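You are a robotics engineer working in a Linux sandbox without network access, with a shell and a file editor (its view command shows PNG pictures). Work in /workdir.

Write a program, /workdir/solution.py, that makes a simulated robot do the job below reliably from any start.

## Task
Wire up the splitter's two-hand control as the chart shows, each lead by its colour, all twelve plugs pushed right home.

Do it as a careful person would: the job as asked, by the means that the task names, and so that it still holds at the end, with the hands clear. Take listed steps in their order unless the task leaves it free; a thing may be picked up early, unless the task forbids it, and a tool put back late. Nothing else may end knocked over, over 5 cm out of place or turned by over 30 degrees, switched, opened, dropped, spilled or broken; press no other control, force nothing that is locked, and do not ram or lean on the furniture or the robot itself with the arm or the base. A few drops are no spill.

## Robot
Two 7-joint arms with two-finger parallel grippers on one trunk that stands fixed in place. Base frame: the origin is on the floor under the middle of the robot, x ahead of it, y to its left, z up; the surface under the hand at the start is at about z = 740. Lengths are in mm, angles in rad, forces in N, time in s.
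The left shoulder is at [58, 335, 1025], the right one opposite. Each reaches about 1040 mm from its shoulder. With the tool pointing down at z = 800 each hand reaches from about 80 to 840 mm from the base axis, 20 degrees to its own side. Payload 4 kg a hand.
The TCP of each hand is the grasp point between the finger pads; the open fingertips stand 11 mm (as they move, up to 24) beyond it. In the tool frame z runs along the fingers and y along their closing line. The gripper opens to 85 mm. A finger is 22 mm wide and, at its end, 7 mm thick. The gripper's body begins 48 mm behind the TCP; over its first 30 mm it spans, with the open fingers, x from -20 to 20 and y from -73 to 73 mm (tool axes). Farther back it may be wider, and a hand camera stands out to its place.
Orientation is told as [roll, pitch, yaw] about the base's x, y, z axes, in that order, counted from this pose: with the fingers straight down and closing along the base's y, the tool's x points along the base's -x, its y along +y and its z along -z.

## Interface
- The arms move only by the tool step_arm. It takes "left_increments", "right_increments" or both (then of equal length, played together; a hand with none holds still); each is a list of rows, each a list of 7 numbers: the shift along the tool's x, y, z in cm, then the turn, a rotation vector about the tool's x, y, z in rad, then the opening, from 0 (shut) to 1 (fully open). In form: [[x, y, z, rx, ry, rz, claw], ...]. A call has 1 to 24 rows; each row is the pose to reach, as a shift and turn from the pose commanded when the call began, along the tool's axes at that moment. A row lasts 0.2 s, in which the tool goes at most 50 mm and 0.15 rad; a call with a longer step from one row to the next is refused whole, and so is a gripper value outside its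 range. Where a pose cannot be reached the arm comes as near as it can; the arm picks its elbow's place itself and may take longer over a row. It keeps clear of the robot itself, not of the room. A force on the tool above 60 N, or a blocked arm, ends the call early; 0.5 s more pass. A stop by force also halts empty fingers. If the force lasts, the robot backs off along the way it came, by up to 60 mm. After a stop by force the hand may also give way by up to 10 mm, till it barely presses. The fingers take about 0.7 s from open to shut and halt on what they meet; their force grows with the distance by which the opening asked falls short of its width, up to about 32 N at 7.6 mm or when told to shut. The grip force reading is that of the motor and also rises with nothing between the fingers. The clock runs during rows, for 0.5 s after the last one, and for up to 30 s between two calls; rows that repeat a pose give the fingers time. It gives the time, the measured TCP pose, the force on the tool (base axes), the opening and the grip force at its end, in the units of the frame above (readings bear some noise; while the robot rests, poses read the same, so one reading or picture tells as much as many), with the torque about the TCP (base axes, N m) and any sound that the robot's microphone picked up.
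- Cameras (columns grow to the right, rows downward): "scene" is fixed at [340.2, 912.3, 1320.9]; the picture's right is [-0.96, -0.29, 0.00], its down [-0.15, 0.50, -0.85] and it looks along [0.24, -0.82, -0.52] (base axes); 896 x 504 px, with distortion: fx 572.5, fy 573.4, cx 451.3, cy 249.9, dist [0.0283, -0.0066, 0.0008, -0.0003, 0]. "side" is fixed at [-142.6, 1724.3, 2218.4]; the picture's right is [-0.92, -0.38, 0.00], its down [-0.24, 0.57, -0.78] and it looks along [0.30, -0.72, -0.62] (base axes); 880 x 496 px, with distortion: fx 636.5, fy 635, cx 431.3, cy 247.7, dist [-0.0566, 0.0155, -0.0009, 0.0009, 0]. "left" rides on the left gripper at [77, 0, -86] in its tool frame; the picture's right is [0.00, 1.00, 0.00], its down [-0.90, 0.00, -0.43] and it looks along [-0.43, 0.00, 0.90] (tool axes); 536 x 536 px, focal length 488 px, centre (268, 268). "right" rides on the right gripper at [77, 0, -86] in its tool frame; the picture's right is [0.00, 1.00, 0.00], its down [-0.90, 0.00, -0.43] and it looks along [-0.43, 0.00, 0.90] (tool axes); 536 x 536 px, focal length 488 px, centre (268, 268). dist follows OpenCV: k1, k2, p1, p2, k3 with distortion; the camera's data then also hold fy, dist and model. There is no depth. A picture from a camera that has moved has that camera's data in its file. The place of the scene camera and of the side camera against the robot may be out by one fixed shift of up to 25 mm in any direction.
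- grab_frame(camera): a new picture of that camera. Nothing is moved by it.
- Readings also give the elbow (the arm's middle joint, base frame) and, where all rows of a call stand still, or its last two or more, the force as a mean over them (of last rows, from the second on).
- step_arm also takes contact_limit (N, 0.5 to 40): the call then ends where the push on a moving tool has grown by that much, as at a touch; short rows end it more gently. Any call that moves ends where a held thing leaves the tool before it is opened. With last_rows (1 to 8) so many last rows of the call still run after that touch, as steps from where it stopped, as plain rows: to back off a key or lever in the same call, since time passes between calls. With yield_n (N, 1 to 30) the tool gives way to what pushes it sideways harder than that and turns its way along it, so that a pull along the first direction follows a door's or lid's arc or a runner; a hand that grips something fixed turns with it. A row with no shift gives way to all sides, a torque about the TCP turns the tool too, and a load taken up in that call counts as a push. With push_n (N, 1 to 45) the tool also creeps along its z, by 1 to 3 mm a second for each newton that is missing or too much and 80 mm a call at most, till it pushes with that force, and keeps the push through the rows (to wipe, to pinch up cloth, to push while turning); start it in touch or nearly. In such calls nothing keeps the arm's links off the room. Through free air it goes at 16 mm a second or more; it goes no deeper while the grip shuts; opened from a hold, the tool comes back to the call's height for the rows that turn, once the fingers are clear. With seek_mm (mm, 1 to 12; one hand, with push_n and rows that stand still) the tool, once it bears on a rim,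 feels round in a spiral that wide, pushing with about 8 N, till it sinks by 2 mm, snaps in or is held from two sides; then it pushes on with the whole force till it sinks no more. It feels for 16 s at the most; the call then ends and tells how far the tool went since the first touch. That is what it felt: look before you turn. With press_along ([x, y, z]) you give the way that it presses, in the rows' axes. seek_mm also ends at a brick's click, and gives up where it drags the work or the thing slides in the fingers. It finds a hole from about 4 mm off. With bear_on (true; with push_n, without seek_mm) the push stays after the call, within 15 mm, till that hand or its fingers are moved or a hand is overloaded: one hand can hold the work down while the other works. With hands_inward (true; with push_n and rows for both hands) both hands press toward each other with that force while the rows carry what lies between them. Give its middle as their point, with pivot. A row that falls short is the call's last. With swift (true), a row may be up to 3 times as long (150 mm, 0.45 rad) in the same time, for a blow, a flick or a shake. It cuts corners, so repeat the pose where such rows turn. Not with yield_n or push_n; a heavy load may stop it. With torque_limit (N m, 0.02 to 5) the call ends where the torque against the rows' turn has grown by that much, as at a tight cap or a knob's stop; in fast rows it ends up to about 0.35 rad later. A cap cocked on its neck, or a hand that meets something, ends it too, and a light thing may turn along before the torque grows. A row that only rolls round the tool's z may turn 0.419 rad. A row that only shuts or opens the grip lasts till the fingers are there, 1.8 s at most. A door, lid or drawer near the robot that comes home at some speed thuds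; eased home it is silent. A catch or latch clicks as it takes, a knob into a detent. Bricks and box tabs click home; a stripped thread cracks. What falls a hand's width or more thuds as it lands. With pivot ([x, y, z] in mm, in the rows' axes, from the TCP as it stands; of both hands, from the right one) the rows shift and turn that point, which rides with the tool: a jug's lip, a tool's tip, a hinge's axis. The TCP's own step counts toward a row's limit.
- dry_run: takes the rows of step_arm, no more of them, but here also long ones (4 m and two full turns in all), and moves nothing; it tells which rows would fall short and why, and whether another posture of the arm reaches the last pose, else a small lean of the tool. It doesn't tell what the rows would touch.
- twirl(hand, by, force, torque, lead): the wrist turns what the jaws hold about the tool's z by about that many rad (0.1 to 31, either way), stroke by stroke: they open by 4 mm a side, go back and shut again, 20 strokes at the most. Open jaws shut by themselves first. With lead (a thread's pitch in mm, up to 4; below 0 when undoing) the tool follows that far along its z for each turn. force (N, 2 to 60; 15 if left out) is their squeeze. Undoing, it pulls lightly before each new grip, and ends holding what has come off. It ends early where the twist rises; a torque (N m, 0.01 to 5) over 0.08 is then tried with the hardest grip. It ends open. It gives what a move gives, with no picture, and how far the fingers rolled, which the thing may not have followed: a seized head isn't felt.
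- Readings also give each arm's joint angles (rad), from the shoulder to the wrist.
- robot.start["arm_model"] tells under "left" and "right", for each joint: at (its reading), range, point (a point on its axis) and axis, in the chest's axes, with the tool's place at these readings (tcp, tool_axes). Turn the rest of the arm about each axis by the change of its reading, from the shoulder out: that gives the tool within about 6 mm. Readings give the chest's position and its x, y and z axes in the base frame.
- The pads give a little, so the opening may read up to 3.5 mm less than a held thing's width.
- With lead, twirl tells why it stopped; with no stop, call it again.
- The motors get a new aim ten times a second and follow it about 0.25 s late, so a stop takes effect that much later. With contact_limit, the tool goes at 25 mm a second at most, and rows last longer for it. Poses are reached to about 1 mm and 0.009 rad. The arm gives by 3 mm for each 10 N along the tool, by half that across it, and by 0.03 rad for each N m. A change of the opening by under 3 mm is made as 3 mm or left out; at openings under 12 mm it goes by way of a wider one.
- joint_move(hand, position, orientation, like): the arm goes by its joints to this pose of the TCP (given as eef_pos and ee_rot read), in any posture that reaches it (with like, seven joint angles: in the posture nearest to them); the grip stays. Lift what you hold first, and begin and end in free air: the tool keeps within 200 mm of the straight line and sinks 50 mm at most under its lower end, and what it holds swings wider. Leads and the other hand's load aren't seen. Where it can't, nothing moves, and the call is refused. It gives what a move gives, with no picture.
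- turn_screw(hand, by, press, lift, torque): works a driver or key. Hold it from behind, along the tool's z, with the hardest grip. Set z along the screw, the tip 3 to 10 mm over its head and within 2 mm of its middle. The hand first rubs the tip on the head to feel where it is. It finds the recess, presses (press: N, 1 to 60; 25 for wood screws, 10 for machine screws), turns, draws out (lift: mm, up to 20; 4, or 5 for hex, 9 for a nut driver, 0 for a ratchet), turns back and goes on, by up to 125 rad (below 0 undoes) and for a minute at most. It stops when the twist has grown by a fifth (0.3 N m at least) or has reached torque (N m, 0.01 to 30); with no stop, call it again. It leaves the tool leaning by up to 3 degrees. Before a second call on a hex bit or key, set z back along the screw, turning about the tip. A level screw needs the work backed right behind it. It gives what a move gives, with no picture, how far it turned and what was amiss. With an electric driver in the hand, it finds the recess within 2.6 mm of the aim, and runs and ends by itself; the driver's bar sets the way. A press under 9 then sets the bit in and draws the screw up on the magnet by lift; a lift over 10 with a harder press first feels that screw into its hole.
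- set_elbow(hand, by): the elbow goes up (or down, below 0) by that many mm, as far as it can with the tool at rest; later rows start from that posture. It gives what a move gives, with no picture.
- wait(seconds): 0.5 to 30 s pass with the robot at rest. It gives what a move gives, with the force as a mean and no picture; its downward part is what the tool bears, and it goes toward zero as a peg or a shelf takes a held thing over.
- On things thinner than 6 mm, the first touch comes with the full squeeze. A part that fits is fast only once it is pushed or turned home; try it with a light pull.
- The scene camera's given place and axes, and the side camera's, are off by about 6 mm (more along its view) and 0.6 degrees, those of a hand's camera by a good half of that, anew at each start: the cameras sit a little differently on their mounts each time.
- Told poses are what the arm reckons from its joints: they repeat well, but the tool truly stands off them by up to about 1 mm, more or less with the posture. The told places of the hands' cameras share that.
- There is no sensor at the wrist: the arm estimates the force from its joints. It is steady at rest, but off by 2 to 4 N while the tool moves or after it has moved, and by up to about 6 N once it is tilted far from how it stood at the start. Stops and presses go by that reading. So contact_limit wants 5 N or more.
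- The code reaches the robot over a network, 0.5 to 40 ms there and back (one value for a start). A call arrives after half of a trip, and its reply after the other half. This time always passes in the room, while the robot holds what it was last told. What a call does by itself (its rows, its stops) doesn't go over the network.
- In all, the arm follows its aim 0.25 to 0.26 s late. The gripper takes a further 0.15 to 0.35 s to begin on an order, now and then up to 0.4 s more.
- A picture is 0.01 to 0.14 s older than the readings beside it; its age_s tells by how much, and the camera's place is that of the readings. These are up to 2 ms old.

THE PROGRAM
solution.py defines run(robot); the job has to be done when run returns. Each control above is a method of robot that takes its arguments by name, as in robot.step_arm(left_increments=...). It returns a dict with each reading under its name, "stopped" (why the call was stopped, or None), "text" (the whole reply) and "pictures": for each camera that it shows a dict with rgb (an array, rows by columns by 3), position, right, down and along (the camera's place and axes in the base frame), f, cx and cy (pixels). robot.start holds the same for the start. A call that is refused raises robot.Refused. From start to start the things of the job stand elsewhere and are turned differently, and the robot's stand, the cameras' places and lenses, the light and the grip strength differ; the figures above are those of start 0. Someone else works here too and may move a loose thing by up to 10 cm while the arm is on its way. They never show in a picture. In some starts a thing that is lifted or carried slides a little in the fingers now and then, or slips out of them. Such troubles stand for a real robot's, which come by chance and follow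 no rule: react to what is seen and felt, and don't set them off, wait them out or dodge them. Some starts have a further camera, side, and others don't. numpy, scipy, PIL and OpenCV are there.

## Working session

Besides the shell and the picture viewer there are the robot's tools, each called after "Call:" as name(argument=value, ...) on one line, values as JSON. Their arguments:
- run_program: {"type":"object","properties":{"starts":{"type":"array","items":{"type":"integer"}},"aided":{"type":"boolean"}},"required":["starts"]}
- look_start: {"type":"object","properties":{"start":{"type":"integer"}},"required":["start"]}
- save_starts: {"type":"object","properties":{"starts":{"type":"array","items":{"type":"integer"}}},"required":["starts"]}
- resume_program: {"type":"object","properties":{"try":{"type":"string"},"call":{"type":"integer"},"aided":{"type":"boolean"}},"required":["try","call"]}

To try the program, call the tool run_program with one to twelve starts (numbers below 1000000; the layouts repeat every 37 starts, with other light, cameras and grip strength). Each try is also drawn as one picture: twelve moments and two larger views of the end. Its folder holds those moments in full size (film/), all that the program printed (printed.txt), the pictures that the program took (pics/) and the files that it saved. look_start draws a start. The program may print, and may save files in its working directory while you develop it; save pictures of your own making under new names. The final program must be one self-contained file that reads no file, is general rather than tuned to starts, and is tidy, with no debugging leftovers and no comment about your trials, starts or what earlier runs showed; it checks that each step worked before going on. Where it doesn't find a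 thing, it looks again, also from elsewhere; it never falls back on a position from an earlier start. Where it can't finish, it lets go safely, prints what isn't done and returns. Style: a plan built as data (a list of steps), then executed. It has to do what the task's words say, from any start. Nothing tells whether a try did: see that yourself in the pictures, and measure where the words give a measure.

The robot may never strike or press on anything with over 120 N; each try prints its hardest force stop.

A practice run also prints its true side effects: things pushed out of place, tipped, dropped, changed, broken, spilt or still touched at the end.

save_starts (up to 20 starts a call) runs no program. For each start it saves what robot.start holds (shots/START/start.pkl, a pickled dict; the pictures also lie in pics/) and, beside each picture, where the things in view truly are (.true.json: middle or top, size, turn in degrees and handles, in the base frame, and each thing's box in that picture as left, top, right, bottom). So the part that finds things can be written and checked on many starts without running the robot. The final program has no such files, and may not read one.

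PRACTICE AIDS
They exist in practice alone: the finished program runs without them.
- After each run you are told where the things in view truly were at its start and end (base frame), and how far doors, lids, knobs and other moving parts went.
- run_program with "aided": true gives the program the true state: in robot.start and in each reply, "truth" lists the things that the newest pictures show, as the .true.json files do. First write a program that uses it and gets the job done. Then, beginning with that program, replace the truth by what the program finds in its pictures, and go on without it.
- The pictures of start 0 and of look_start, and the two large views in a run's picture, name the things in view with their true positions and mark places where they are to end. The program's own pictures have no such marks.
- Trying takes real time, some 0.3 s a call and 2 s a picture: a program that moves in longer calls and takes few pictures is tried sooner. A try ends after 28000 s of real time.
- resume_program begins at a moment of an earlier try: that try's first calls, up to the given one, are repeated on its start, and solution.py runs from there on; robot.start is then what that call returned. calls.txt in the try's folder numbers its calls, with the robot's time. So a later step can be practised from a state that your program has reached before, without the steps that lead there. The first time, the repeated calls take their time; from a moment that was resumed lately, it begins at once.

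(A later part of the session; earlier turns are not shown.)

```bash
cd /workdir; cat src/p1_geom.py src/p2_board.py src/p3_chart.py
```

```text
from itertools import combinations, permutations, product

import cv2
import numpy as np
from scipy.interpolate import make_interp_spline
from scipy.optimize import least_squares, linear_sum_assignment
from scipy.spatial.transform import Rotation, Slerp

# ------------------------------------------------------------------ the parts (mm)

TABLE_Z = 740.0
DEVICES = ("LEFT HAND", "STOP", "VALVE", "MOTOR", "RAM LIMIT", "RIGHT HAND")
PORTS = tuple("ABCDEF")
# The mouths of the sockets in the board's frame: backward, to the left, above the bench.
SOCKETS = {name: np.array([0.0, 195.0 - 78 * i, 44.0]) for i, name in enumerate(DEVICES)}
SOCKETS.update({name: np.array([116.0, 105.0 - 42 * i, 61.0]) for i, name in enumerate(PORTS)})
# The housings on the board: from and to backward, half width, height of the top.
HOUSINGS = ((-80, 16, 228, 40), (-76, -36, 220, 66), (66, 134, 131, 56))

# A plug by the distance from its tip: the pin's and the collar's ends, the middle, the radii.
PIN, COLLAR, MIDDLE, PLUG_RADIUS = 13.3, 20.2, 25.0, 7.45
PROFILE = np.array([(0, 3.2), (1, 4), (13.2, 4), (13.3, 7.45), (20.2, 7.45), (20.3, 7.15), (28, 6.7), (35.5, 7.1),
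                    (38.8, 6.2), (41, 4.15), (50.5, 2.9), (50.6, 2.15), (99, 2.15)])

# Hue and its tolerance (degrees) and the least saturation of each coloured lead.
HUES = {"red": (3, 9, 0.5), "orange": (22, 8, 0.6), "yellow": (51, 14, 0.5),
        "green": (128, 32, 0.36), "blue": (218, 20, 0.45)}
COLOURS = (*HUES, "white")

# ------------------------------------------------------------------ geometry

UP = np.array([0.0, 0.0, 1.0])
SIDE = {"left": 1, "right": -1}
OTHER = {"left": "right", "right": "left"}


def unit(v):
    v = np.asarray(v, float)
    return v / np.linalg.norm(v, axis=-1, keepdims=True)


def turn(vector):
    return Rotation.from_rotvec(vector).as_matrix()


def turn_between(a, b):
    """The rotation vector, in the axes of a, that takes orientation a to b."""
    return Rotation.from_matrix(a.T @ b).as_rotvec()


def from_angles(angles):
    return Rotation.from_euler("xyz", angles).as_matrix() @ np.diag([-1.0, 1.0, -1.0])


def attitude(heading, lean=0.0, roll=0.0):
    """Tool axes with the fingers swung from straight down toward a heading (degrees)."""
    return from_angles(np.radians([0, -lean, heading])) @ turn([0, 0, np.radians(roll)])


def toward(heading):
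    return np.array([np.cos(np.radians(heading)), np.sin(np.radians(heading)), 0.0])


def heading_of(vector):
    return np.degrees(np.arctan2(vector[1], vector[0]))


def ramp(value, low, high):
    return np.clip((value - low) / (high - low), 0, 1)


def sample(image, pixels):
    """An image's values at any array of (column, row); zero outside of it."""
    flat = np.nan_to_num(pixels, nan=-9).clip(-9, 9999).astype(np.float32).reshape(-1, 2)
    count = len(flat)
    grid = np.resize(flat, (count // 1024 + 1, 1024, 2))
    values = cv2.remap(image, grid, None, cv2.INTER_LINEAR)
    return values.reshape(-1, *image.shape[2:])[:count].reshape(pixels.shape[:-1] + image.shape[2:])


class View:
    """One picture of a hand camera; mount is the camera's shift and turn on its bracket."""

    def __init__(self, hand, picture, mount):
        self.hand = hand
        self.rgb = np.asarray(picture["rgb"], np.float32) / 255
        self.f = float(picture["f"])
        self.centre = np.array([picture["cx"], picture["cy"]], float) - 0.5
        told = np.column_stack([picture[k] for k in ("right", "down", "along")])
        self.told = np.array(picture["position"], float), Rotation.from_matrix(told).as_matrix()
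        self.place(mount)
        self.masks, self.slopes = {}, None

    def place(self, mount):
        position, axes = self.told
        self.position, self.axes = position + axes @ mount[:3], axes @ turn(mount[3:])

    def project(self, points):
        local = (points - self.position) @ self.axes
        return self.centre + self.f * local[..., :2] / np.maximum(local[..., 2:], 1e-3)

    def on_level(self, pixels, z):
        """Where the rays of these pixels meet a level plane."""
        rays = np.concatenate([(pixels - self.centre) / self.f, np.ones_like(pixels[..., :1])], -1) @ self.axes.T
        return self.position + rays * (z - self.position[2]) / np.minimum(rays[..., 2:], -1e-3)

    def sees(self, points, margin=0):
        pixels = self.project(points)
        return ((pixels >= margin) & (pixels < np.array(self.rgb.shape[1::-1]) - 1 - margin)).all(-1)

    def gray(self):
        return cv2.cvtColor(self.rgb, cv2.COLOR_RGB2GRAY)

    def edges(self):
        """The products xx, xy and yy of the picture's slopes, scaled by the steepest slope close by."""
        if self.slopes is None:
            soft = cv2.GaussianBlur(np.sqrt(self.rgb + 0.01), (0, 0), 0.9)
            dx, dy = (cv2.Sobel(soft, -1, *order, scale=1 / 8) for order in ((1, 0), (0, 1)))
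            slopes = np.dstack([(a * b).sum(-1) for a, b in ((dx, dx), (dx, dy), (dy, dy))])
            steepest = cv2.blur(cv2.dilate(np.sqrt(slopes[..., 0] + slopes[..., 2]), np.ones((3, 3))), (3, 3))
            self.slopes = slopes / (steepest[..., None] + 0.012) ** 2
        return self.slopes

    def mask(self, colour):
        """How much each pixel looks like a lead of that colour, from 0 to 1."""
        if colour not in self.masks:
            hue, sat, val = cv2.split(cv2.cvtColor(cv2.GaussianBlur(self.rgb, (0, 0), 0.7), cv2.COLOR_RGB2HSV))
            if colour == "white":
                usual = np.median(val)
                found = ramp(sat, 0.27, 0.19) * ramp(val, 1.1 * usual, 1.45 * usual)
            else:
                middle, width, least = HUES[colour]
                off = np.abs((hue - middle + 180) % 360 - 180)
                found = ramp(off, width + 3, width - 3) * ramp(sat, least - 0.08, least + 0.05) * ramp(val, 0.06, 0.13)
            self.masks[colour] = found.astype(np.float32)
        return self.masks[colour]


def plane_grid(low, high, z, step):
    """Points of a level plane; the first index runs along x and the second along y."""
    x, y = np.meshgrid(np.arange(low[0], high[0], step), np.arange(low[1], high[1], step), indexing="ij")
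    return np.stack([x, y, np.full_like(x, z, float)], -1)


def radii(half, step):
    span = np.arange(-half, half + 1) * step
    return np.hypot(*np.meshgrid(span, span))



def peaks(scores, count, apart):
    """The (row, column) of an image's highest places that lie apart from each other."""
    scores, found = scores.copy(), []
    for _ in range(count):
        row, column = np.unravel_index(scores.argmax(), scores.shape)
        found.append((row, column))
        cv2.circle(scores, (int(column), int(row)), int(apart), -9, -1)
    return found

# ------------------------------------------------------------------ seeing the board


class Board:
    """The mounting plate, with its origin on the bench under the middle of the devices' sockets."""

    def __init__(self, pose):
        self.pose = np.array(pose, float)
        self.origin, self.axes = self.pose[:3], turn([0, 0, self.pose[3]])
        self.heading = np.degrees(self.pose[3])

    def to_base(self, local):
        return self.origin + np.asarray(local, float) @ self.axes.T

    def to_local(self, points):
        return (points - self.origin) @ self.axes

    def socket(self, name):
        return self.to_base(SOCKETS[name])

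    def height(self, points, margin=0.0):
        """The z of the bench or of the housing at these places."""
        local = self.to_local(points)
        top = np.zeros(local.shape[:-1])
        for front, back, half, height in HOUSINGS:
            over = ((local[..., 0] > front - margin) & (local[..., 0] < back + margin)
                    & (np.abs(local[..., 1]) < half + margin))
            top = np.maximum(top, over * height)
        return top + self.origin[2]


def find_board(views):
    """The board's rough pose from the pattern of its dark sockets and two coloured boxes, or None."""
    low, high, step = (300, -500), (950, 500), 2.0
    r = radii(8, step)
    inner, outer = r <= 8.5, (r > 12) & (r <= 16)
    spot = (outer / outer.sum() - inner / inner.sum()).astype(np.float32)

    def merged(z, feature):
        grid = plane_grid(low, high, TABLE_Z + z, step)
        return np.max([feature(v, v.project(grid)) * v.sees(grid, 15) for v in views], 0).astype(np.float32)

    def dark_spots(view, pixels):
        flat = np.log(sample(cv2.GaussianBlur(view.gray(), (0, 0), 1), pixels) + 0.03)
        return np.clip(cv2.filter2D(flat, -1, spot), 0, 1)

    rows = {z: merged(z, dark_spots) for z in {s[2] for s in SOCKETS.values()}}
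    cues = [(rows[s[2]], s) for s in SOCKETS.values()]
    for name, colour in (("STOP", "yellow"), ("MOTOR", "blue")):
        box = merged(40, lambda view, pixels: cv2.blur(sample(view.mask(colour), pixels), (31, 31)))
        cues.append((3 * box, SOCKETS[name] - [30, 0, 0]))
    best = (0, None)
    for yaw in np.radians(np.arange(-30, 30.1, 1)):
        total = 0
        for image, offset in cues:
            dx, dy = (turn([0, 0, yaw]) @ offset)[:2] / step
            total = total + cv2.warpAffine(image, np.float32([[1, 0, -dy], [0, 1, -dx]]), image.shape[::-1])
        i, j = np.unravel_index(total.argmax(), total.shape)
        if total[i, j] > best[0]:
            best = (total[i, j], [low[0] + i * step, low[1] + j * step, TABLE_Z, yaw])
    return Board(best[1]) if best[0] > 7 else None


def find_mouth(view, guess, reach):
    """The middle of the bright ring round a socket's hole near a guess, in its plane, or None."""
    step, half = 0.25, 34
    if not view.sees(guess, 25):
        return None
    span = reach + half * step
    grid = plane_grid(guess - span, guess + span, guess[2], step)
    flat = np.sqrt(sample(view.gray(), view.project(grid)))
    r = radii(half, step)
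    blur = max(0.45, 0.9 * np.linalg.norm(guess - view.position) / view.f)
    ring = np.exp(-0.5 * ((r - 4.9) / blur) ** 2) + 0.25 * ramp(r, 4.4, 5.4)
    match = cv2.matchTemplate(flat, ring.astype(np.float32), cv2.TM_CCOEFF_NORMED, mask=(r < 8).astype(np.float32))
    match = np.nan_to_num(match, posinf=0)
    i, j = np.unravel_index(match.argmax(), match.shape)
    return grid[i + half, j + half] if match[i, j] > 0.55 else None


def fit_board(views, board):
    """Fit the board's pose and both cameras' mounts to the sockets seen; None if too few are."""
    spread = np.tile([2.5, 2.5, 6, 0.005, 0.005, 0.005], 2)
    state = np.r_[board.pose, np.zeros(12)]

    def apply(state):
        mounts = {"left": state[4:10], "right": state[10:16]}
        for view in views:
            view.place(mounts[view.hand])
        return Board(state[:4]), mounts

    def misses(state):
        board, _ = apply(state)
        return np.concatenate([view.project(board.socket(name)) - pixel for view, name, pixel in seen])

    for reach in (9, 3):
        board, _ = apply(state)
        found = [(view, name, find_mouth(view, board.socket(name), reach)) for view in views for name in SOCKETS]
        seen = [(view, name, view.project(mouth)) for view, name, mouth in found if mouth is not None]
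        if min(sum(view.hand == hand for view, _, _ in seen) for hand in SIDE) < 10:
            return None
        state = least_squares(lambda s: np.r_[misses(s) / 1.5, s[4:] / spread, (s[2] - TABLE_Z) / 3], state,
                              loss="soft_l1", x_scale=np.r_[1, 1, 1, 0.003, spread]).x
    return apply(state) if np.median(np.abs(misses(state))) < 2 else None



# ------------------------------------------------------------------ reading the chart


def dot_maps(view):
    """For each colour, how much each pixel looks like the middle of a dot on the chart."""
    r = radii(12, 1.0)
    inner, rim, outer = ((part / part.sum()).astype(np.float32) for part in (r <= 4, (r > 4.5) & (r < 7), r > 8.5))
    gray = np.log(view.gray() + 0.05)
    maps = {colour: cv2.filter2D(view.mask(colour), -1, inner - outer) for colour in HUES}
    maps["white"] = np.clip(2 * cv2.filter2D(gray, -1, inner - rim), 0, 0.5)
    return maps


def dot_rows(view):
    """Rows of six evenly spaced dots, best first, as (score, distance, colours from left to right)."""
    maps, level = dot_maps(view), TABLE_Z + 130
    dots = [view.on_level(np.array(peak[::-1], float), level) for colour in HUES for peak in peaks(maps[colour], 6, 14)]
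    rows = np.array([a + np.outer(np.arange(6) - i, b - a) / (j - i) for a, b in permutations(dots, 2)
                     if 40 < a[1] - b[1] < 600 and abs(a[0] - b[0]) < 0.6 * (a[1] - b[1])
                     for i, j in combinations(range(6), 2) if j - i > 1]).reshape(-1, 6, 3)
    matches = np.stack([sample(maps[colour], view.project(rows)) for colour in COLOURS], -1)
    found = []
    for row, match in zip(rows, matches):
        slots, colours = linear_sum_assignment(match, maximize=True)
        picked = match[slots, colours]
        if picked[colours != COLOURS.index("white")].min() > 0.3:
            found.append((picked.sum(), row[:, 0].mean(), [COLOURS[k] for k in colours]))
    return sorted(found, reverse=True)


def read_chart(view):
    """The device and the port of each colour, or None; the chart's lower row of dots are the devices."""
    rows = dot_rows(view)
    others = [row for row in rows if abs(row[1] - rows[0][1]) > 90]
    if not others:
        return None
    (_, _, devices), (_, _, ports) = sorted([rows[0], others[0]], key=lambda row: row[1])
    return {colour: (DEVICES[devices.index(colour)], PORTS[ports.index(colour)]) for colour in COLOURS}
```

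```bash
cd /workdir; cat src/p4_plug.py src/p5_robot.py
```

```text
# ------------------------------------------------------------------ seeing a plug


class Plug:
    """Where a plug is: its middle and the way that its pin points."""

    def __init__(self, middle, axis, score=0.0):
        self.middle, self.axis, self.score = np.array(middle, float), unit(axis), score

    def at(self, distance):
        """The point on the axis that far from the tip."""
        return self.middle + (MIDDLE - distance) * self.axis

    def into(self, place, axes):
        return Plug(axes.T @ (self.middle - place), axes.T @ self.axis, self.score)

    def out_of(self, place, axes):
        return Plug(place + axes @ self.middle, axes @ self.axis, self.score)


def radius(distance):
    return np.interp(distance, *PROFILE.T)


def outline():
    """Pairs of near points along a plug's visible edges, as (from the tip, across, toward the eye)."""
    along = np.r_[2:13:2.0, 14.5, 16.5, 18.5, 22:39:2.0, 43:51:1.5]
    pairs = [[(s, side * radius(s), 0) for s in (at - 0.4, at + 0.4)] for at in along for side in (-1, 1)]
    for s, r, widest in ((0.5, 3.6, 0.9), (PIN, PLUG_RADIUS, 1.2), (COLLAR, 7.3, 1.2)):
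        pairs += [[(s, r * np.sin(a), r * np.cos(a)) for a in (at - 0.05, at + 0.05)]
                  for at in np.linspace(-widest, widest, 8)]
    return np.array(pairs).transpose(1, 0, 2)


def colour_probes():
    """Points that should and should not show the lead's colour, and their weights."""
    inside = [(s, c, 3) for s in (24, 29, 34) for c in (-4.8, 0, 4.8)] + [(s, 0, 1) for s in (42, 46, 50, 54)]
    outside = [(s, c * (radius(s) + 3), 0) for s in (23, 29, 35, 47, 52) for c in (-1, 1)]
    outside += [(16, c, 5) for c in (-4, 0, 4)] + [(6, c, 0) for c in (-7.5, 7.5)] + [(s, 0, 2) for s in (-4, 3, 8)]
    weights = np.r_[np.full(len(inside), 1 / len(inside)), np.full(len(outside), -1 / len(outside))]
    return np.array(inside + outside, float), weights


GOOD_FIT = 1.65
OUTLINE = outline()
PROBES, PROBE_WEIGHTS = colour_probes()


def plug_pixels(view, middles, axes, points):
    """The pixels of these model points for each of many plug poses."""
    across = unit(np.cross(axes, view.position - middles))
    frames = np.stack([-axes, across, np.cross(across, axes)], 1)
    return view.project(middles[:, None] + (points - [MIDDLE, 0, 0]) @ frames)


def colour_fit(view, colour, middles, axes):
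    return sample(view.mask(colour), plug_pixels(view, middles, axes, PROBES)) @ PROBE_WEIGHTS


def edge_fit(view, middles, axes):
    first, second = (plug_pixels(view, middles, axes, points) for points in OUTLINE)
    tx, ty = np.moveaxis(unit(second - first + 1e-9), -1, 0)
    xx, xy, yy = np.moveaxis(sample(view.edges(), (first + second) / 2), -1, 0)
    crossing = np.clip(xx * ty * ty - 2 * xy * tx * ty + yy * tx * tx, 0, xx + yy)
    return 2 * (np.sqrt(crossing) - 0.7 * np.sqrt(xx + yy - crossing + 1e-9)).mean(-1)


def sight_plug(view, colour, guess, shift=2.0, depth=5.0, tilt=0.1, penalty=None):
    """The pose near a guess that fits one view best; shift, depth (mm) and tilt (rad) say how near."""
    random = np.random.default_rng(0)
    ray = unit(guess.middle - view.position)
    across = unit(np.cross(guess.axis, ray))
    shifts, tilts = np.array([across, np.cross(across, ray), ray]), np.array([across, np.cross(across, guess.axis)])
    mean, cover = np.zeros(5), np.diag(np.array([shift, shift, depth, tilt, tilt]) ** 2)
    for _ in range(22):
        tries = np.vstack([mean, random.multivariate_normal(mean, cover, 180)])
        middles, axes = guess.middle + tries[:, :3] @ shifts, unit(guess.axis + tries[:, 3:] @ tilts)
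        scores = colour_fit(view, colour, middles, axes) + edge_fit(view, middles, axes)
        order = np.argsort(-(scores - (penalty(middles, axes) if penalty else 0)))
        steps = tries[order[:22]] - mean
        mean, cover = mean + steps.mean(0), 0.25 * cover + 0.75 * steps.T @ steps / len(steps)
    return Plug(middles[order[0]], axes[order[0]], scores[order[0]])


def merge_sightings(views, plugs):
    """The one plug that several views show, and by how many mm they disagree."""
    pull, push, lean = np.zeros((3, 3)), np.zeros(3), np.zeros((3, 3))
    for view, plug in zip(views, plugs):
        distance, ray = np.linalg.norm(plug.middle - view.position), unit(plug.middle - view.position)
        across = unit(np.cross(plug.axis, ray))
        weight = (np.eye(3) - 0.94 * np.outer(ray, ray)) / distance ** 2
        pull, push = pull + weight, push + weight @ plug.middle
        lean += (np.outer(across, across) + 0.02 * (np.eye(3) - np.outer(plug.axis, plug.axis))) / distance
    middle, axis = np.linalg.solve(pull, push), np.linalg.eigh(lean)[1][:, 0]
    miss = max(np.linalg.norm(np.cross(middle - v.position, unit(p.middle - v.position))) for v, p in zip(views, plugs))
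    return Plug(middle, axis * np.sign(axis @ plugs[0].axis), min(plug.score for plug in plugs)), miss


def best_apart(middles, scores, count, apart):
    """The indices of the best scores whose places lie apart from each other."""
    scores, chosen = scores.copy(), []
    for _ in range(count):
        chosen.append(scores.argmax())
        scores[np.linalg.norm(middles - middles[chosen[-1]], axis=1) < apart] = -np.inf
    return chosen


def find_hanging(views, colour, near, reach):
    """The plug that hangs within reach of a place, pin down."""
    middles = near + np.stack(np.meshgrid(*[np.arange(-r, r + 1, 3.0) for r in reach]), -1).reshape(-1, 3)
    showing = np.min([sample(cv2.blur(v.mask(colour), (9, 9)), v.project(middles + 4 * UP)) for v in views], 0)
    middles = middles[np.argsort(-showing)[:max(50, min(2500, int((showing > 0.4).sum())))]]
    leans = unit([(0, 0, -1)] + [tilt * toward(heading) - UP for tilt, step in ((0.25, 60), (0.55, 30))
                                 for heading in range(0, 360, step)])
    middles, axes = np.repeat(middles, len(leans), 0), np.tile(leans, (len(middles), 1))
    scores = np.mean([colour_fit(view, colour, middles, axes) for view in views], 0)
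    found = [merge_sightings(views, [sight_plug(view, colour, Plug(middles[i], axes[i])) for view in views])
             for i in best_apart(middles, scores, 3, 8)]
    return max(found, key=lambda f: f[0].score - 0.05 * f[1])



def find_lying(view, colour, board):
    """The plugs of a colour that lie on the bench or on the board, best first."""
    size, mask = int(10 * view.f / (view.position[2] - TABLE_Z)) | 1, view.mask(colour)
    blobs = cv2.blur(mask, (size, size)) - 0.8 * cv2.blur(mask, (4 * size + 1, 4 * size + 1))
    stride = max(2, size // 4)
    spots = stride * np.argwhere(blobs[::stride, ::stride] > 0.3)[:, ::-1].astype(float)
    low, high = (view.on_level(spots, TABLE_Z + PLUG_RADIUS + z) for z in (0, 40))
    bodies = np.where(board.height(high)[:, None] > TABLE_Z + 20, high, low)
    back, across, _ = board.to_local(bodies).T
    strengths = sample(blobs, spots) - 9.0 * ((bodies[:, 0] < 250) | (back > np.where(abs(across) < 330, 200, 330)))
    bodies = bodies[np.argsort(-strengths)[:min(500, (strengths > 0).sum())]]
    if not len(bodies):
        return []
    ways = np.array([toward(heading) for heading in range(0, 360, 12)])
    axes = np.tile(ways, (len(bodies), 1))
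    middles = np.repeat(bodies, len(ways), 0) + 4.5 * axes
    scores = colour_fit(view, colour, middles, axes) + 0.3 * edge_fit(view, middles, axes)
    found = []
    for i in best_apart(middles + 5 * axes, scores, 9, 10):
        z = middles[i, 2]
        found.append(sight_plug(view, colour, Plug(middles[i], axes[i]),
                                penalty=lambda m, a: ((m[:, 2] - z) / 25) ** 2 + (a[:, 2] / 0.6) ** 2))
    found.sort(key=lambda plug: -plug.score)
    return [plug for k, plug in enumerate(found) if plug.score > GOOD_FIT
            and all(np.linalg.norm(plug.middle - better.middle) > 11 for better in found[:k])]


def lying_grasps(view, plugs, board):
    """Ways to pinch these plugs from above, best first, as (cost, point, plug, opening, by the body)."""
    clutter = cv2.blur(np.max([view.mask(colour) for colour in COLOURS], 0), (3, 3))
    grasps = []
    for plug in plugs:
        across = unit(np.cross(UP, plug.axis))
        for distance, half, openings, price in ((29, 8.5, (28, 21), 0), (60, 5, (20, 15), 0.22)):
            for opening, shift in product(openings, (0, -1, 1)):
                point = plug.at(distance) + shift * (opening / 2 - half - 1) * across
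                sideways = [y for y in np.arange(-opening / 2 - 8, opening / 2 + 8.1)
                            if abs(y + (point - plug.middle) @ across) > half]
                swept = point + np.array([x * plug.axis + y * across for x in range(-12, 13, 3) for y in sideways])
                links = point + np.array([x * plug.axis + y * across for x in (-13, 13) for y in range(-36, 37, 12)])
                cost = price + sample(clutter, view.project(swept)).mean() + 0.02 * abs(shift) + 0.4 / opening
                cost += (board.height(links).max() > point[2] + 12) + 0.1 * (2.2 - plug.score) + abs(plug.axis[2]) / 3
                grasps.append((cost, point, plug, opening, price == 0))
    return sorted(grasps, key=lambda grasp: grasp[0])


def sight_held(view, colour, hand_pose, guess, along, aside, tilt):
    """The plug between shut fingers, in the tool's axes; along, aside (mm) and tilt (rad) are the guess's doubts."""
    place, axes = hand_pose
    normal = np.cross([0, 1, 0], guess.axis)

    def penalty(middles, ways):
        off, ways = (middles - place) @ axes - guess.middle, ways @ axes
        return 0.02 * ((off @ guess.axis / along) ** 2 + (off @ normal / aside) ** 2 + (off[:, 1] / 1.0) ** 2
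                       + (ways @ normal / tilt) ** 2 + (ways[:, 1] / 0.02) ** 2)

    plug = sight_plug(view, colour, guess.out_of(place, axes), 2.0, aside, tilt, penalty).into(place, axes)
    return Plug(plug.middle * [1, 0, 1], plug.axis * [1, 0, 1], plug.score)

# ------------------------------------------------------------------ moving the arms


class Trouble(Exception):
    """A step did not work out."""


class Arms:
    """Both arms, moved by poses in the base frame."""

    ROW_TIME, MOST_ROWS, FULL_OPENING = 0.2, 24, 85.0

    def __init__(self, robot):
        self.robot = robot
        self.state = dict(robot.start)
        self.aim = {hand: self.pose(hand) for hand in SIDE}
        self.claw = {hand: min(1.0, self.opening(hand) / self.FULL_OPENING) for hand in SIDE}
        self.mounts = {hand: np.zeros(6) for hand in SIDE}
        self.sounds = []

    def pose(self, hand):
        return np.array(self.state[hand + "_eef_pos"], float), from_angles(self.state[hand + "_ee_rot"])

    def opening(self, hand):
        return float(self.state[hand + "_opening"])

    def force(self, hand):
        return np.array(self.state[hand + "_wrist_force"], float)

    def joints(self, hand):
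        return np.array(self.state[hand + "_joint angles"], float)

    def call(self, control, **arguments):
        reply = getattr(self.robot, control)(**arguments)
        self.state.update(reply)
        if reply.get("heard"):
            self.sounds.append(str(reply["heard"]))
        return reply

    def wait(self, seconds):
        self.call("wait", seconds=seconds)

    def look(self, hand):
        return View(hand, self.robot.grab_frame(camera=hand)["pictures"][hand], self.mounts[hand])

    def rows(self, hand, poses):
        place, axes = self.aim[hand]
        return [[*map(float, axes.T @ (p - place) / 10), *map(float, turn_between(axes, r)), self.claw[hand]]
                for p, r in poses]

    def play(self, poses, **options):
        """Send each hand through its poses, one a row; returns why it was stopped, or None."""
        for first in range(0, len(next(iter(poses.values()))), self.MOST_ROWS):
            part = {hand: row[first:first + self.MOST_ROWS] for hand, row in poses.items()}
            reply = self.call("step_arm", **{h + "_increments": self.rows(h, p) for h, p in part.items()}, **options)
            for hand in part:
                settled = reply["stopped"] or "push_n" in options
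                self.aim[hand] = self.pose(hand) if settled else part[hand][-1]
            if reply["stopped"]:
                return reply["stopped"]
        return None

    def move(self, paths, speed=240.0, spin=0.7, ease=3, **options):
        """Take the hands together through their lists of (place, axes), evened out over that many rows."""
        legs = max(len(path) for path in paths.values())
        paths = {h: [self.aim[h], *path, *[path[-1]] * (legs - len(path))] for h, path in paths.items()}
        lasts = [max(max(np.linalg.norm(path[i + 1][0] - path[i][0]) / speed,
                         np.linalg.norm(turn_between(path[i][1], path[i + 1][1])) / spin, 1e-3)
                     for path in paths.values()) for i in range(legs)]
        marks = np.r_[0, np.cumsum(lasts)]
        count = int(np.ceil(marks[-1] / self.ROW_TIME))
        times = np.clip(np.arange(2 - ease, count + ease) / count, 0, 1) * marks[-1]
        poses = {}
        for hand, path in paths.items():
            places = make_interp_spline(marks, [place for place, _ in path], k=1)(times)
            turns = Slerp(marks, Rotation.from_matrix([axes for _, axes in path]))(times)
            poses[hand] = [(places[i:i + ease].mean(0), turns[i:i + ease].mean().as_matrix())
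                           for i in range(count + ease - 1)]
        return self.play(poses, **options)

    def travel(self, paths, **options):
        """A move through free air, which has to arrive."""
        stopped = self.move(paths, **options)
        short = [hand for hand in paths if np.linalg.norm(self.pose(hand)[0] - paths[hand][-1][0]) > 12
                 or np.linalg.norm(turn_between(self.pose(hand)[1], paths[hand][-1][1])) > 0.1]
        for hand in short:
            self.aim[hand] = self.pose(hand)
        if stopped or short:
            raise Trouble(stopped or f"the {short[0]} hand fell short of its aim")

    def go(self, hand, *path, **options):
        self.travel({hand: list(path)}, **options)

    def feel(self, hand, pose, limit):
        """Go slowly to a pose; True if something in the way pushed back that hard."""
        return bool(self.move({hand: [pose]}, speed=25, ease=1, contact_limit=limit))

    def shifted(self, hand, shift):
        place, axes = self.aim[hand]
        return place + shift, axes

    def set_opening(self, hand, opening):
        """The opening that the fingers take with the next move."""
        self.claw[hand] = float(opening) / self.FULL_OPENING

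    def grip(self, hand, opening):
        self.set_opening(hand, opening)
        self.play({hand: [self.aim[hand]]})
        return self.opening(hand)

    def swing_to(self, hand, place, axes, like):
        """Go by the joints to a pose, in the posture nearest to the given one."""
        angles = Rotation.from_matrix(axes @ np.diag([-1.0, 1.0, -1.0])).as_euler("xyz")
        self.call("joint_move", hand=hand, position=[*map(float, place)], orientation=[*map(float, angles)],
                  like=list(like))
        self.aim[hand] = self.pose(hand)
```

```bash
cd /workdir; cat src/p6_job.py; cat dev/m_x.py dev/m_one.py dev/hook.py
```

```text
# ------------------------------------------------------------------ the job

# Joint angles with the elbows out and the last joint in the middle of its range; alike for both arms.
POSTURE = (-0.8, 0.75, -1.71, 1.39, -2.37, -1.79, -0.75)
WATCHING_POSTURE = (-0.6, 1.2, -2.1, 1.6, -2.2, -1.5, 0.3)
# A lead is held up here while it changes hands, and its free plug then hangs about that far below.
HANGER, DROP = np.array([480.0, 0.0, 1340.0]), 365.0
# The rows that a hanging lead needs for one swing; a move evened out over as many leaves it still.
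SWING = 6
# A plug is held lengthwise with the fingers at a slant to it (degrees), so that its cable passes the wrist.
LEAN, LEAST_SLANT, MOST_SLANT = 36.0, 28.0, 38.0
# How far the middle of a plug that is home stands above the socket's mouth.
SEATED = 11.7


def lengthwise(slant):
    """A plug held lengthwise, in the tool's axes."""
    return Plug([0, 0, 20.5], [np.sin(np.radians(slant)), 0, np.cos(np.radians(slant))])


def slant_of(held):
    return np.degrees(np.arctan2(held.axis[0], held.axis[2]))


def pinched(plug, hand_pose):
    """A plug in the tool's axes once the fingers have shut on it."""
    plug = plug.into(*hand_pose)
    return Plug(plug.middle * [1, 0, 1], plug.axis * [1, 0, 1], plug.score)


def holding_pose(held, target, heading):
    """The pose of a hand that puts the plug which it holds in the target's place."""
    axes = attitude(heading, slant_of(held))
    bend = np.cross(axes @ held.axis, target.axis)
    axes = turn(unit(bend + 1e-12) * np.arctan2(np.linalg.norm(bend), axes @ held.axis @ target.axis)) @ axes
    return target.middle - axes @ held.middle, axes


def way_in(hand, plug):
    """The heading from which to take a hanging plug, so that its pin doesn't point at the hand."""
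    def cost(heading):
        away, aside = (np.degrees(plug.axis @ toward(heading + quarter)) for quarter in (0, 90))
        return min(away - 1, 0) ** 2 + (aside / 10) ** 2 + ((heading * SIDE[hand] + 55) / 30) ** 2

    return min(SIDE[hand] * np.arange(-120, 16, 5), key=cost)


def upright(middle):
    return Plug(middle, -UP)


class Wiring:
    """What the robot knows of the bench and of its hands, and the steps that it can take."""

    def __init__(self, robot):
        self.arms = Arms(robot)
        self.board = self.chart = None
        self.held = dict.fromkeys(SIDE)
        self.seated = set()

    # -------------------------------------------------------------- looking round

    def look_from(self, place, heading=0.0, lean=0.0, centre=0.0):
        """A view from each hand; the right hand's pose mirrors the left one's."""
        self.arms.travel({hand: [(np.array(place, float) * [1, side, 1] + [0, centre, 0], attitude(heading * side, lean))]
                          for hand, side in SIDE.items()})
        return [self.arms.look(hand) for hand in SIDE]

    def park(self):
        """Bring the empty hands up over their own sides of the bench, open and in the working posture."""
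        for hand, side in SIDE.items():
            if self.held[hand] is None:
                self.back_off(hand)
                self.arms.set_opening(hand, 85)
                self.arms.swing_to(hand, [470, 330 * side, 1100], attitude(0), POSTURE)

    def back_off(self, hand):
        place, axes = self.arms.aim[hand]
        if place[2] < 890:
            self.arms.go(hand, (place + unit(UP - axes[:, 2]) * (910 - place[2]), axes))

    def survey_board(self):
        """Find the board, and with it how the two cameras truly sit."""
        for x, y in ((470, 160), (420, 130), (540, 200)):
            views = self.look_from([x, y, 1060])
            rough = find_board(views)
            if rough:
                front, centre = rough.origin[:2]
                views += self.look_from([front - 30, 140, 940], -10, 20, centre)
                views += self.look_from([front + 10, 130, 905], -55, 20, centre)
                fitted = fit_board(views, rough)
                if fitted:
                    self.board, self.arms.mounts = fitted
                    return
        raise Trouble("the board was not found")

    def read_wiring(self):
        front, centre = self.board.origin[:2]
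        for back, y, heading in ((30, 130, -14), (90, 110, -3), (90, 200, -25)):
            views = self.look_from([front - back, y, 1160], heading, 39, centre)
            readings = [reading for reading in map(read_chart, views) if reading]
            if readings and readings[0] == readings[-1]:
                self.chart = readings[0]
                return
        raise Trouble("the chart could not be read")

    # -------------------------------------------------------------- taking a lead from the bench

    def spot_lead(self, colour):
        """The best grasp that is seen from high above the bench."""
        for x, y in ((470, 330), (450, 500), (400, 130), (560, 300), (380, 330)):
            grasps = [grasp for view in self.look_from([x, y, 1100])
                      for grasp in lying_grasps(view, find_lying(view, colour, self.board), self.board)]
            if grasps:
                return min(grasps, key=lambda grasp: grasp[0])[2]
        raise Trouble(f"the {colour} lead was not found")

    def way_round(self, hand, place, heading, lean=0.0):
        """A path for fingers that point down, which turns the way round that the last joint allows."""
        start, axes = self.arms.aim[hand]
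        now, joint = heading_of(-axes[:, 0]), SIDE[hand] * np.degrees(self.arms.joints(hand)[6])
        heading = now + joint - np.clip((joint + now - heading + 180) % 360 - 180, -170, 170)
        return ((start + place) / 2, attitude((now + heading) / 2, lean / 2)), (place, attitude(heading, lean))

    def pick_up(self, colour):
        """Pinch a lying plug from above; if neither is free, pull the lead clear by its cable instead."""
        self.park()
        plug = self.spot_lead(colour)
        hand = "left" if plug.middle[1] > 0 else "right"
        heading = heading_of(-plug.axis)
        beside = plug.middle + 150 * UP + 55 * toward(heading + 90 * SIDE[hand])
        self.arms.go(hand, *self.way_round(hand, beside, heading))
        first = self.arms.look(hand)
        grasps = lying_grasps(first, find_lying(first, colour, self.board), self.board)
        if not grasps:
            raise Trouble("the lead is no longer there")
        _, point, plug, opening, by_body = grasps[0]
        self.arms.set_opening(hand, opening)
        self.arms.go(hand, *self.way_round(hand, point + 95 * UP, heading_of(-plug.axis)))
        second, axes = self.arms.look(hand), self.arms.aim[hand][1]
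        found, miss = merge_sightings([first, second], [plug, sight_plug(second, colour, plug, shift=1.5, depth=3)])
        note(f"lying {found.middle.round(1)} {found.axis.round(2)} {found.score:.2f} {miss:.1f} {by_body} {opening}")
        if found.score < GOOD_FIT - 0.2 or miss > 2.5:
            raise Trouble("the plug has moved")
        place = point + found.middle - plug.middle
        place[2] = 19 + (place[2] if place[2] > TABLE_Z + 11 else TABLE_Z + PLUG_RADIUS - 1.5 * (not by_body))
        self.arms.go(hand, (place + 22 * UP, axes), speed=150)
        self.arms.feel(hand, (place, axes), 8)
        width = self.arms.grip(hand, 0)
        if by_body and 12.5 < width < 16:
            self.held[hand] = pinched(found, self.arms.pose(hand))
            self.lift(hand)
            return
        if not by_body:
            away = np.array([0, 45.0 * SIDE[hand], 0])
            self.arms.go(hand, (place + 90 * UP, axes), (place + away + 15 * UP, axes), speed=120)
        self.arms.grip(hand, opening)

    def lift(self, hand):
        """Raise a plug till the whole lead hangs free over the place where it was."""
        place, axes = self.arms.aim[hand]
        top = np.array([np.clip(place[0], 470, 580), place[1], 1290])
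        self.arms.go(hand, (place + 70 * UP, axes), *self.way_round(hand, top, -15 * SIDE[hand], 50),
                     speed=170, ease=SWING)

    # -------------------------------------------------------------- changing hands

    def hanger_pose(self, holder):
        heading = -60 * SIDE[holder]
        return HANGER - 30 * toward(heading), attitude(heading, 55)

    def watching_pose(self, hand, heading):
        return HANGER - (DROP - 115) * UP - 125 * toward(heading * SIDE[hand]), attitude(heading * SIDE[hand], 34)

    def still_view(self, hand):
        """A view taken once nothing swings in it any more."""
        view = self.arms.look(hand)
        for _ in range(9):
            self.arms.wait(1.3)
            view, before = self.arms.look(hand), view
            if (np.abs(cv2.GaussianBlur(view.rgb - before.rgb, (0, 0), 2.5)).max(-1) > 0.08).sum() < 80:
                break
        return view

    def watch_hanging(self, hand, colour):
        """Hold the lead up with the other hand and look at its free plug from two sides."""
        self.arms.go(OTHER[hand], self.hanger_pose(OTHER[hand]), ease=SWING)
        self.arms.set_opening(hand, 60)
        self.back_off(hand)
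        self.arms.swing_to(hand, *self.watching_pose(hand, -90), WATCHING_POSTURE)
        views = [self.still_view(hand)]
        self.arms.go(hand, self.watching_pose(hand, -30))
        views.append(self.arms.look(hand))
        plug, miss = find_hanging(views, colour, HANGER - DROP * UP, (75, 75, 66))
        note(f"hanging {plug.middle.round(1)} {plug.axis.round(2)} {plug.score:.2f} {miss:.1f}")
        if plug.score < GOOD_FIT - 0.55 or miss > 4:
            raise Trouble("no plug hangs from the lead")
        return plug, views

    def take_hanging(self, hand, colour):
        """Take the free plug lengthwise while the other hand holds the lead up."""
        plug, views = self.watch_hanging(hand, colour)
        heading = way_in(hand, plug)
        back = -toward(heading)
        grasp = lengthwise(np.clip(LEAN + np.degrees(plug.axis @ back), LEAST_SLANT, MOST_SLANT))
        place, axes = holding_pose(grasp, plug, heading)
        self.arms.go(hand, (place + 110 * back + 30 * UP, axes), (place + 50 * back, axes))
        views.append(self.arms.look(hand))
        plug, miss = merge_sightings(views, [sight_plug(view, colour, plug, shift=1, depth=3) for view in views])
        note(f"hanging {plug.middle.round(1)} {plug.axis.round(2)} {plug.score:.2f} {miss:.1f} h{heading} s{slant_of(grasp):.0f}")
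        self.arms.go(hand, holding_pose(grasp, plug, heading), speed=70)
        self.arms.look(hand)  # dev
        if not 13 < self.arms.grip(hand, 0) < 15.8:
            self.arms.grip(hand, 60)
            self.arms.go(hand, self.arms.shifted(hand, 80 * back))
            raise Trouble("the fingers missed the hanging plug")
        self.held[hand] = pinched(plug, self.arms.pose(hand))
        self.arms.look(hand)  # dev

    def let_hang(self, hand):
        """Change places, so that the other hand holds the lead up, and let this hand's plug hang from it."""
        holder, side = OTHER[hand], SIDE[hand]
        level = HANGER - 190 * UP
        self.arms.travel({hand: [(level + [0, 140 * side, 0], attitude(-90 * side, 60))],
                          holder: [(level - [10, 130 * side, 0], attitude(55 * side, 40))]})
        self.arms.call("set_elbow", hand=hand, by=100.0)
        axes = attitude(-90 * side, min(slant_of(self.held[hand]), 86))
        self.arms.travel({hand: [(HANGER - (DROP + 5) * UP - axes @ self.held[hand].middle, axes)],
                          holder: [self.hanger_pose(holder)]})
        self.arms.look(hand)  # dev
        self.arms.grip(hand, 60)
        self.held[hand] = None
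        self.arms.go(hand, self.arms.shifted(hand, [0, 90 * side, 0]), self.watching_pose(hand, -90))

    # -------------------------------------------------------------- plugging

    def inspect(self):
        self.arms.travel({hand: [(np.array([450, 85 * side, 1020.0]), attitude(-52 * side, 40))] for hand, side in SIDE.items()})
        return [self.arms.look(hand) for hand in SIDE]

    def push_home(self, hand, poses, force, **options):
        """Press the plug down through these poses; True if it was heard to snap in."""
        self.arms.sounds.clear()
        self.arms.play({hand: poses}, push_n=force, press_along=[*map(float, self.arms.aim[hand][1].T @ -UP)], **options)
        return any("snap" in sound for sound in self.arms.sounds)

    def plug_in(self, hand, socket, colour):
        """Push this hand's plug home, while the other hand keeps its plug within the cable's reach."""
        side, other, mouth = SIDE[hand], OTHER[hand], self.board.socket(socket)
        heading = self.board.heading - 25 * side

        def above(height):
            return holding_pose(self.held[hand], upright(mouth + (MIDDLE + height) * UP), heading)

        def depth():
            return (mouth - self.held[hand].out_of(*self.arms.pose(hand)).at(0))[2]

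        paths = {hand: [above(130), above(35)]}
        if self.held[other]:
            self.inspect()  # dev
            aside = np.array([self.board.origin[0] - 10, mouth[1] - 220 * side, 0]), attitude(40 * side, LEAN)
            paths[other] = [(aside[0] + z * UP, aside[1]) for z in (1010, 950)]
        self.arms.travel(paths)
        view = self.arms.look(hand)
        seen = find_mouth(view, mouth, 3)
        note(f"mouth {socket} {None if seen is None else (seen - mouth).round(1)}")
        mouth = mouth if seen is None else seen
        self.arms.go(hand, above(4), speed=60)
        self.arms.look(hand)  # dev
        home = self.push_home(hand, [above(4)] * 3, 24, seek_mm=3)
        note(f"pushed {socket} {depth():.1f} {self.arms.sounds}")
        self.arms.look(hand)  # dev
        for force, reach in ((26, 2.0), (32, 3.0)):
            if not home and 2 < depth() < 17:
                place, axes = above(-depth())
                circle = [(place + reach * toward(heading + 45 * k), axes) for k in range(2, 12)]
                home = self.push_home(hand, [*circle, (place, axes)], force)
                note(f"wiggled {socket} {depth():.1f} {self.arms.sounds}")
                self.arms.look(hand)  # dev
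        if not home:
            self.arms.go(hand, self.arms.shifted(hand, 45 * UP), speed=60)
            raise Trouble("the plug did not go home")
        self.seated.add(socket)
        self.let_go(hand)

    def let_go(self, hand):
        self.arms.grip(hand, 28)
        self.held[hand] = None
        place, axes = self.arms.aim[hand]
        self.arms.go(hand, (place - 60 * axes[:, 2], axes), speed=100)
        self.arms.go(hand, (np.array([470, place[1] + 200 * SIDE[hand], 1020]), attitude(-25 * SIDE[hand], 20)))

    def unplug(self, hand, socket):
        """Pull a plug out again and hold the lead up by it."""
        self.park()
        grasp, heading = lengthwise(LEAN), self.board.heading - 25 * SIDE[hand]
        place, axes = holding_pose(grasp, upright(self.board.socket(socket) + SEATED * UP), heading)
        self.arms.set_opening(hand, 28)
        self.arms.go(hand, (place - 130 * axes[:, 2], axes), (place - 45 * axes[:, 2], axes))
        self.arms.feel(hand, (place, axes), 8)
        self.seated.discard(socket)
        if not 13 < self.arms.grip(hand, 0) < 15.8:
            self.let_go(hand)
            raise Trouble("the plug is no longer in its socket")
        self.held[hand] = grasp
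        self.arms.go(hand, self.arms.shifted(hand, 30 * UP), speed=30)
        self.lift(hand)

    def wire(self, colour):
        """Take the next step that this lead needs, again and again, till both of its plugs are home."""
        sockets = dict(zip(SIDE, sorted(self.chart[colour], key=lambda name: -SOCKETS[name][1])))
        for _ in range(14):
            for hand in SIDE:
                if self.arms.opening(hand) < 9:
                    self.held[hand] = None
            to_do = sorted((hand for hand in SIDE if sockets[hand] not in self.seated), key=lambda h: sockets[h] in DEVICES)
            holding = [hand for hand in SIDE if self.held[hand]]
            ready = [hand for hand in holding if 20 < slant_of(self.held[hand]) < 44]
            try:
                if not to_do:
                    return
                if set(to_do) <= set(ready):
                    self.plug_in(to_do[0], sockets[to_do[0]], colour)
                elif len(to_do) == 1:
                    self.unplug(OTHER[to_do[0]], sockets[OTHER[to_do[0]]])
                elif len(holding) == 2:
                    self.let_hang(next(hand for hand in holding if hand not in ready))
                elif holding:
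                    self.take_hanging(OTHER[holding[0]], colour)
                else:
                    self.pick_up(colour)
            except Trouble as trouble:
                print(f"{colour} lead: {trouble}")
        raise Trouble(f"the {colour} lead is not wired")

def run(robot):
    spy=Spy(robot); w=Wiring(spy); spy.job=w; a=w.arms; spy.colour='red'; hand='left'
    w.board=Board([583.5889912076665, 50.09894070207474, 739.0366404656983, 0.00036964714914926615]); a.mounts={'left':np.array([-2.075408040304518, 4.384814821201842, 6.762622847941787, 0.0009008220671615294, 0.0013568893085585299, 0.008522772548496942]),'right':np.array([-3.1607215644984588, -1.6026184117508104, 1.415694688933156, -0.0022255317495257546, 0.0032797839590465944, 0.002654935357014383])}
    w.held[hand]=Plug([0.14752693312720963, -0.0, 20.0475041209937],[0.571462380177395, -0.0, 0.8206282642232027]); a.claw[hand]=0.0
    mouth=w.board.socket('STOP'); heading=w.board.heading-25; fw=toward(heading); sd=toward(heading+90)
    depth=lambda: (mouth - w.held[hand].out_of(*a.pose(hand)).at(0))[2]
    above=lambda h: holding_pose(w.held[hand], upright(mouth + (MIDDLE + h) * UP), heading)
    def tz():
        a.look(hand); t=min((t for t in spy.truth if t['name']=='red plug'),key=lambda t:np.linalg.norm(t['centre']-mouth)); return t['centre'][2],t['tilt']
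    def rock(force,reach):
        a.sounds.clear(); z=above(-13.3)[0][2]; p,R=a.aim[hand]; low=np.r_[p[:2],z]; pin=mouth-4*UP; give=-force*(0.55*UP+0.07*fw)
        angs=np.radians(np.interp(np.arange(0,4*reach+.1,1.5),reach*np.array([0,1,3,4]),reach*np.array([0,-1,1,0])))
        rows=[(p+(low+give-p)*k/3,R) for k in (1,2,3)]+[(pin+turn(o*sd)@(low-pin)+give,turn(o*sd)@R) for o in angs]
        a.play({hand:rows}); F=a.force(hand); d=depth(); t=tz(); a.aim[hand]; a.move({hand:[(p,R)]},speed=60,ease=1)
        note('RES   rock',force,reach,round(F@fw),round(F@sd),round(F[2]),round(d,1),a.sounds,t); return bool(a.sounds)
    def peck(ex):
        for f,s in [(0,0),(1.5,0),(-1.5,0),(3,0),(-3,0),(.7,1.4),(.7,-1.4),(-.7,1.4),(-.7,-1.4),(4.5,0),(-4.5,0)]:
            o=f*fw+s*sd+ex; p,R=above(0); q=a.aim[hand][0]
            a.play({hand:[(np.r_[q[:2],p[2]+3.5],R),(p+o+3.5*UP,R),(p+o+1*UP,R),(p+o-3*UP,R),(p+o-6.5*UP,R)]})
            e=a.pose(hand)[0]-a.aim[hand][0]; note('RES   peck',f,s,round(e@fw,1),round(e@sd,1),round(e[2],1),a.force(hand).round())
            if e[2]<3.3: return True
    for k,(dx,dy,dt) in enumerate([(None,0,None),(0,0,4),(0,0,-4),(2.5,0,-4),(-2.5,0,4),(0,0,7),(0,0,-7),(-2,0,0),(2,0,3),(-2,0,-3),(0,0,0)]):
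        if dx is not None:
            a.grip(hand,22); w.held[hand]=lengthwise(34); p,R=above(-13.3)
            a.go(hand,(p+dx*fw,attitude(heading,34+dt)),speed=40); a.grip(hand,0)
            a.go(hand,a.shifted(hand,35*UP),speed=30); a.go(hand,above(4),speed=60); a.look(hand)
        note('RES',dx,dy,dt)
        if not peck(dy*sd): break
        for f,r in ((22,3),(24,6),(26,3),(30,6)):
            if f==26: a.grip(hand,22); w.held[hand]=lengthwise(34); a.go(hand,above(-9),speed=40); a.grip(hand,0)
            home=rock(f,r)
            if home: break
        if not home: break

def run(robot):
    spy=Spy(robot); w=Wiring(spy); spy.job=w
    global find_hanging
    real=find_hanging
    def helped(views,colour,near,reach):
        plug,miss=real(views,colour,near,reach)
        ts=[t for t in spy.truth or [] if t['name']==colour+' plug' and t['centre'][2]<1150]
        if ts and np.linalg.norm(ts[0]['centre']-plug.middle)>3:
            note('BAD find_hanging',plug.middle.round(),plug.score)
            plug,miss=real(views,colour,np.array(ts[0]['centre']),(3,3,3))
        if ts: plug.score+=10
        return plug,miss
    find_hanging=helped
    w.park(); w.survey_board(); w.read_wiring(); note(w.board.pose.round(2))
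    for c in ('white','red','green','blue','yellow','orange'):
        spy.colour=c; w.wire(c)
    w.park(); spy.colour=''
    f,c=w.board.origin[:2]
    w.look_from([f+10,110,1000],0,0,c); w.look_from([f-60,130,960],-10,35,c); w.look_from([f-20,200,960],-60,35,c)


# ---- dev hook
import pickle, time, os, builtins, traceback
LOG=open('log.txt','a',buffering=1); T0=time.time()
def note(*a): LOG.write('>> '+' '.join(map(str,a))+'\n')
def print(*a): note('PRINT',*a); builtins.print(*a)
class Spy:
    def __init__(s,robot):
        s.r=robot; s.start=robot.start; s.Refused=robot.Refused; s.n=0; s.tag=''; s.last=dict(robot.start); s.truth=None; s.job=None; s.colour=''
    def __getattr__(s,name):
        f=getattr(s.r,name)
        def g(**k):
            st=[x.name for x in traceback.extract_stack()[:-1]]; tag='/'.join([x for x in st[st.index('run')+1:] if x not in('look','call','play','move','travel','go','<listcomp>','<dictcomp>','<genexpr>','wire','g','wrap')][-2:])
            try: o=f(**k)
            except Exception as e:
                s.n+=1; LOG.write(f'#{s.n} {tag} REFUSED {e}\n'); raise
            s.n+=1
            if name=='grab_frame':
                c=k['camera']; s.truth=o.get('truth'); p=dict(o['pictures'][c]); j=s.job
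                if 'still_view' in tag and getattr(s,'prev',('',''))[0]==tag and os.path.exists(s.prev[1]): os.remove(s.prev[1])
                s.prev=(tag,f'p{s.n:04d}_{c}.pkl'); p['rgb']=cv2.imencode('.png',np.asarray(p['rgb']))[1]
                pickle.dump({'cam':p,'hand':c,'st':{a:b for a,b in s.last.items() if a not in('pictures','truth','text','arm_model')},'truth':s.truth,'tag':tag,'colour':s.colour,'mount':j and j.arms.mounts.get(c),'board':j and j.board and j.board.pose,'held':j and {h:v and (v.middle,v.axis) for h,v in j.held.items()},'seated':j and set(j.seated)},open(s.prev[1],'wb'))
                tr=' '.join(f"{[round(x) for x in t['centre']]}t{t['tilt']}".replace(' ','') for t in s.truth or [] if t['name']==s.colour+' plug')
                ih=''
                for h in SIDE:
                    if j and j.held.get(h) and tr:
                        e=j.held[h].out_of(*j.arms.pose(h)); t=min((t for t in s.truth if t['name']==s.colour+' plug'),key=lambda t:np.linalg.norm(t['centre']-e.middle))
                        ih+=f" {h[0]}err{np.round(j.arms.pose(h)[1].T@(t['centre']-e.middle),1).tolist()}t{t['tilt']-np.degrees(np.arccos(abs(e.axis[2]))):+.0f}".replace(', ',',')
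                LOG.write(f'#{s.n} pic {c} {tag} {tr}{ih}\n')
            elif name!='dry_run':
                s.last.update(o); hs=[h for h in SIDE if h+'_increments' in k or k.get('hand')==h]
                LOG.write(f"#{s.n} {tag} t={o['time']:.0f}/{time.time()-T0:.0f} "+' | '.join(f"{h[0]} {np.round(o[h+'_eef_pos']).astype(int).tolist()} F{np.round(o[h+'_wrist_force']).astype(int).tolist()} op{o[h+'_opening']} j{np.round(o[h+'_joint angles'],1).tolist()} e{o[h+'_elbow'][2]:.0f}".replace(', ',',') for h in hs)+' '+(o['stopped'] or '')[:110]+' '+str(o.get('heard') or '')+'\n')
                if 'push_n' in k: LOG.write('   '+str([b for a,b in o.items() if 'first touch' in a])+'\n')
            return o
        return g
```

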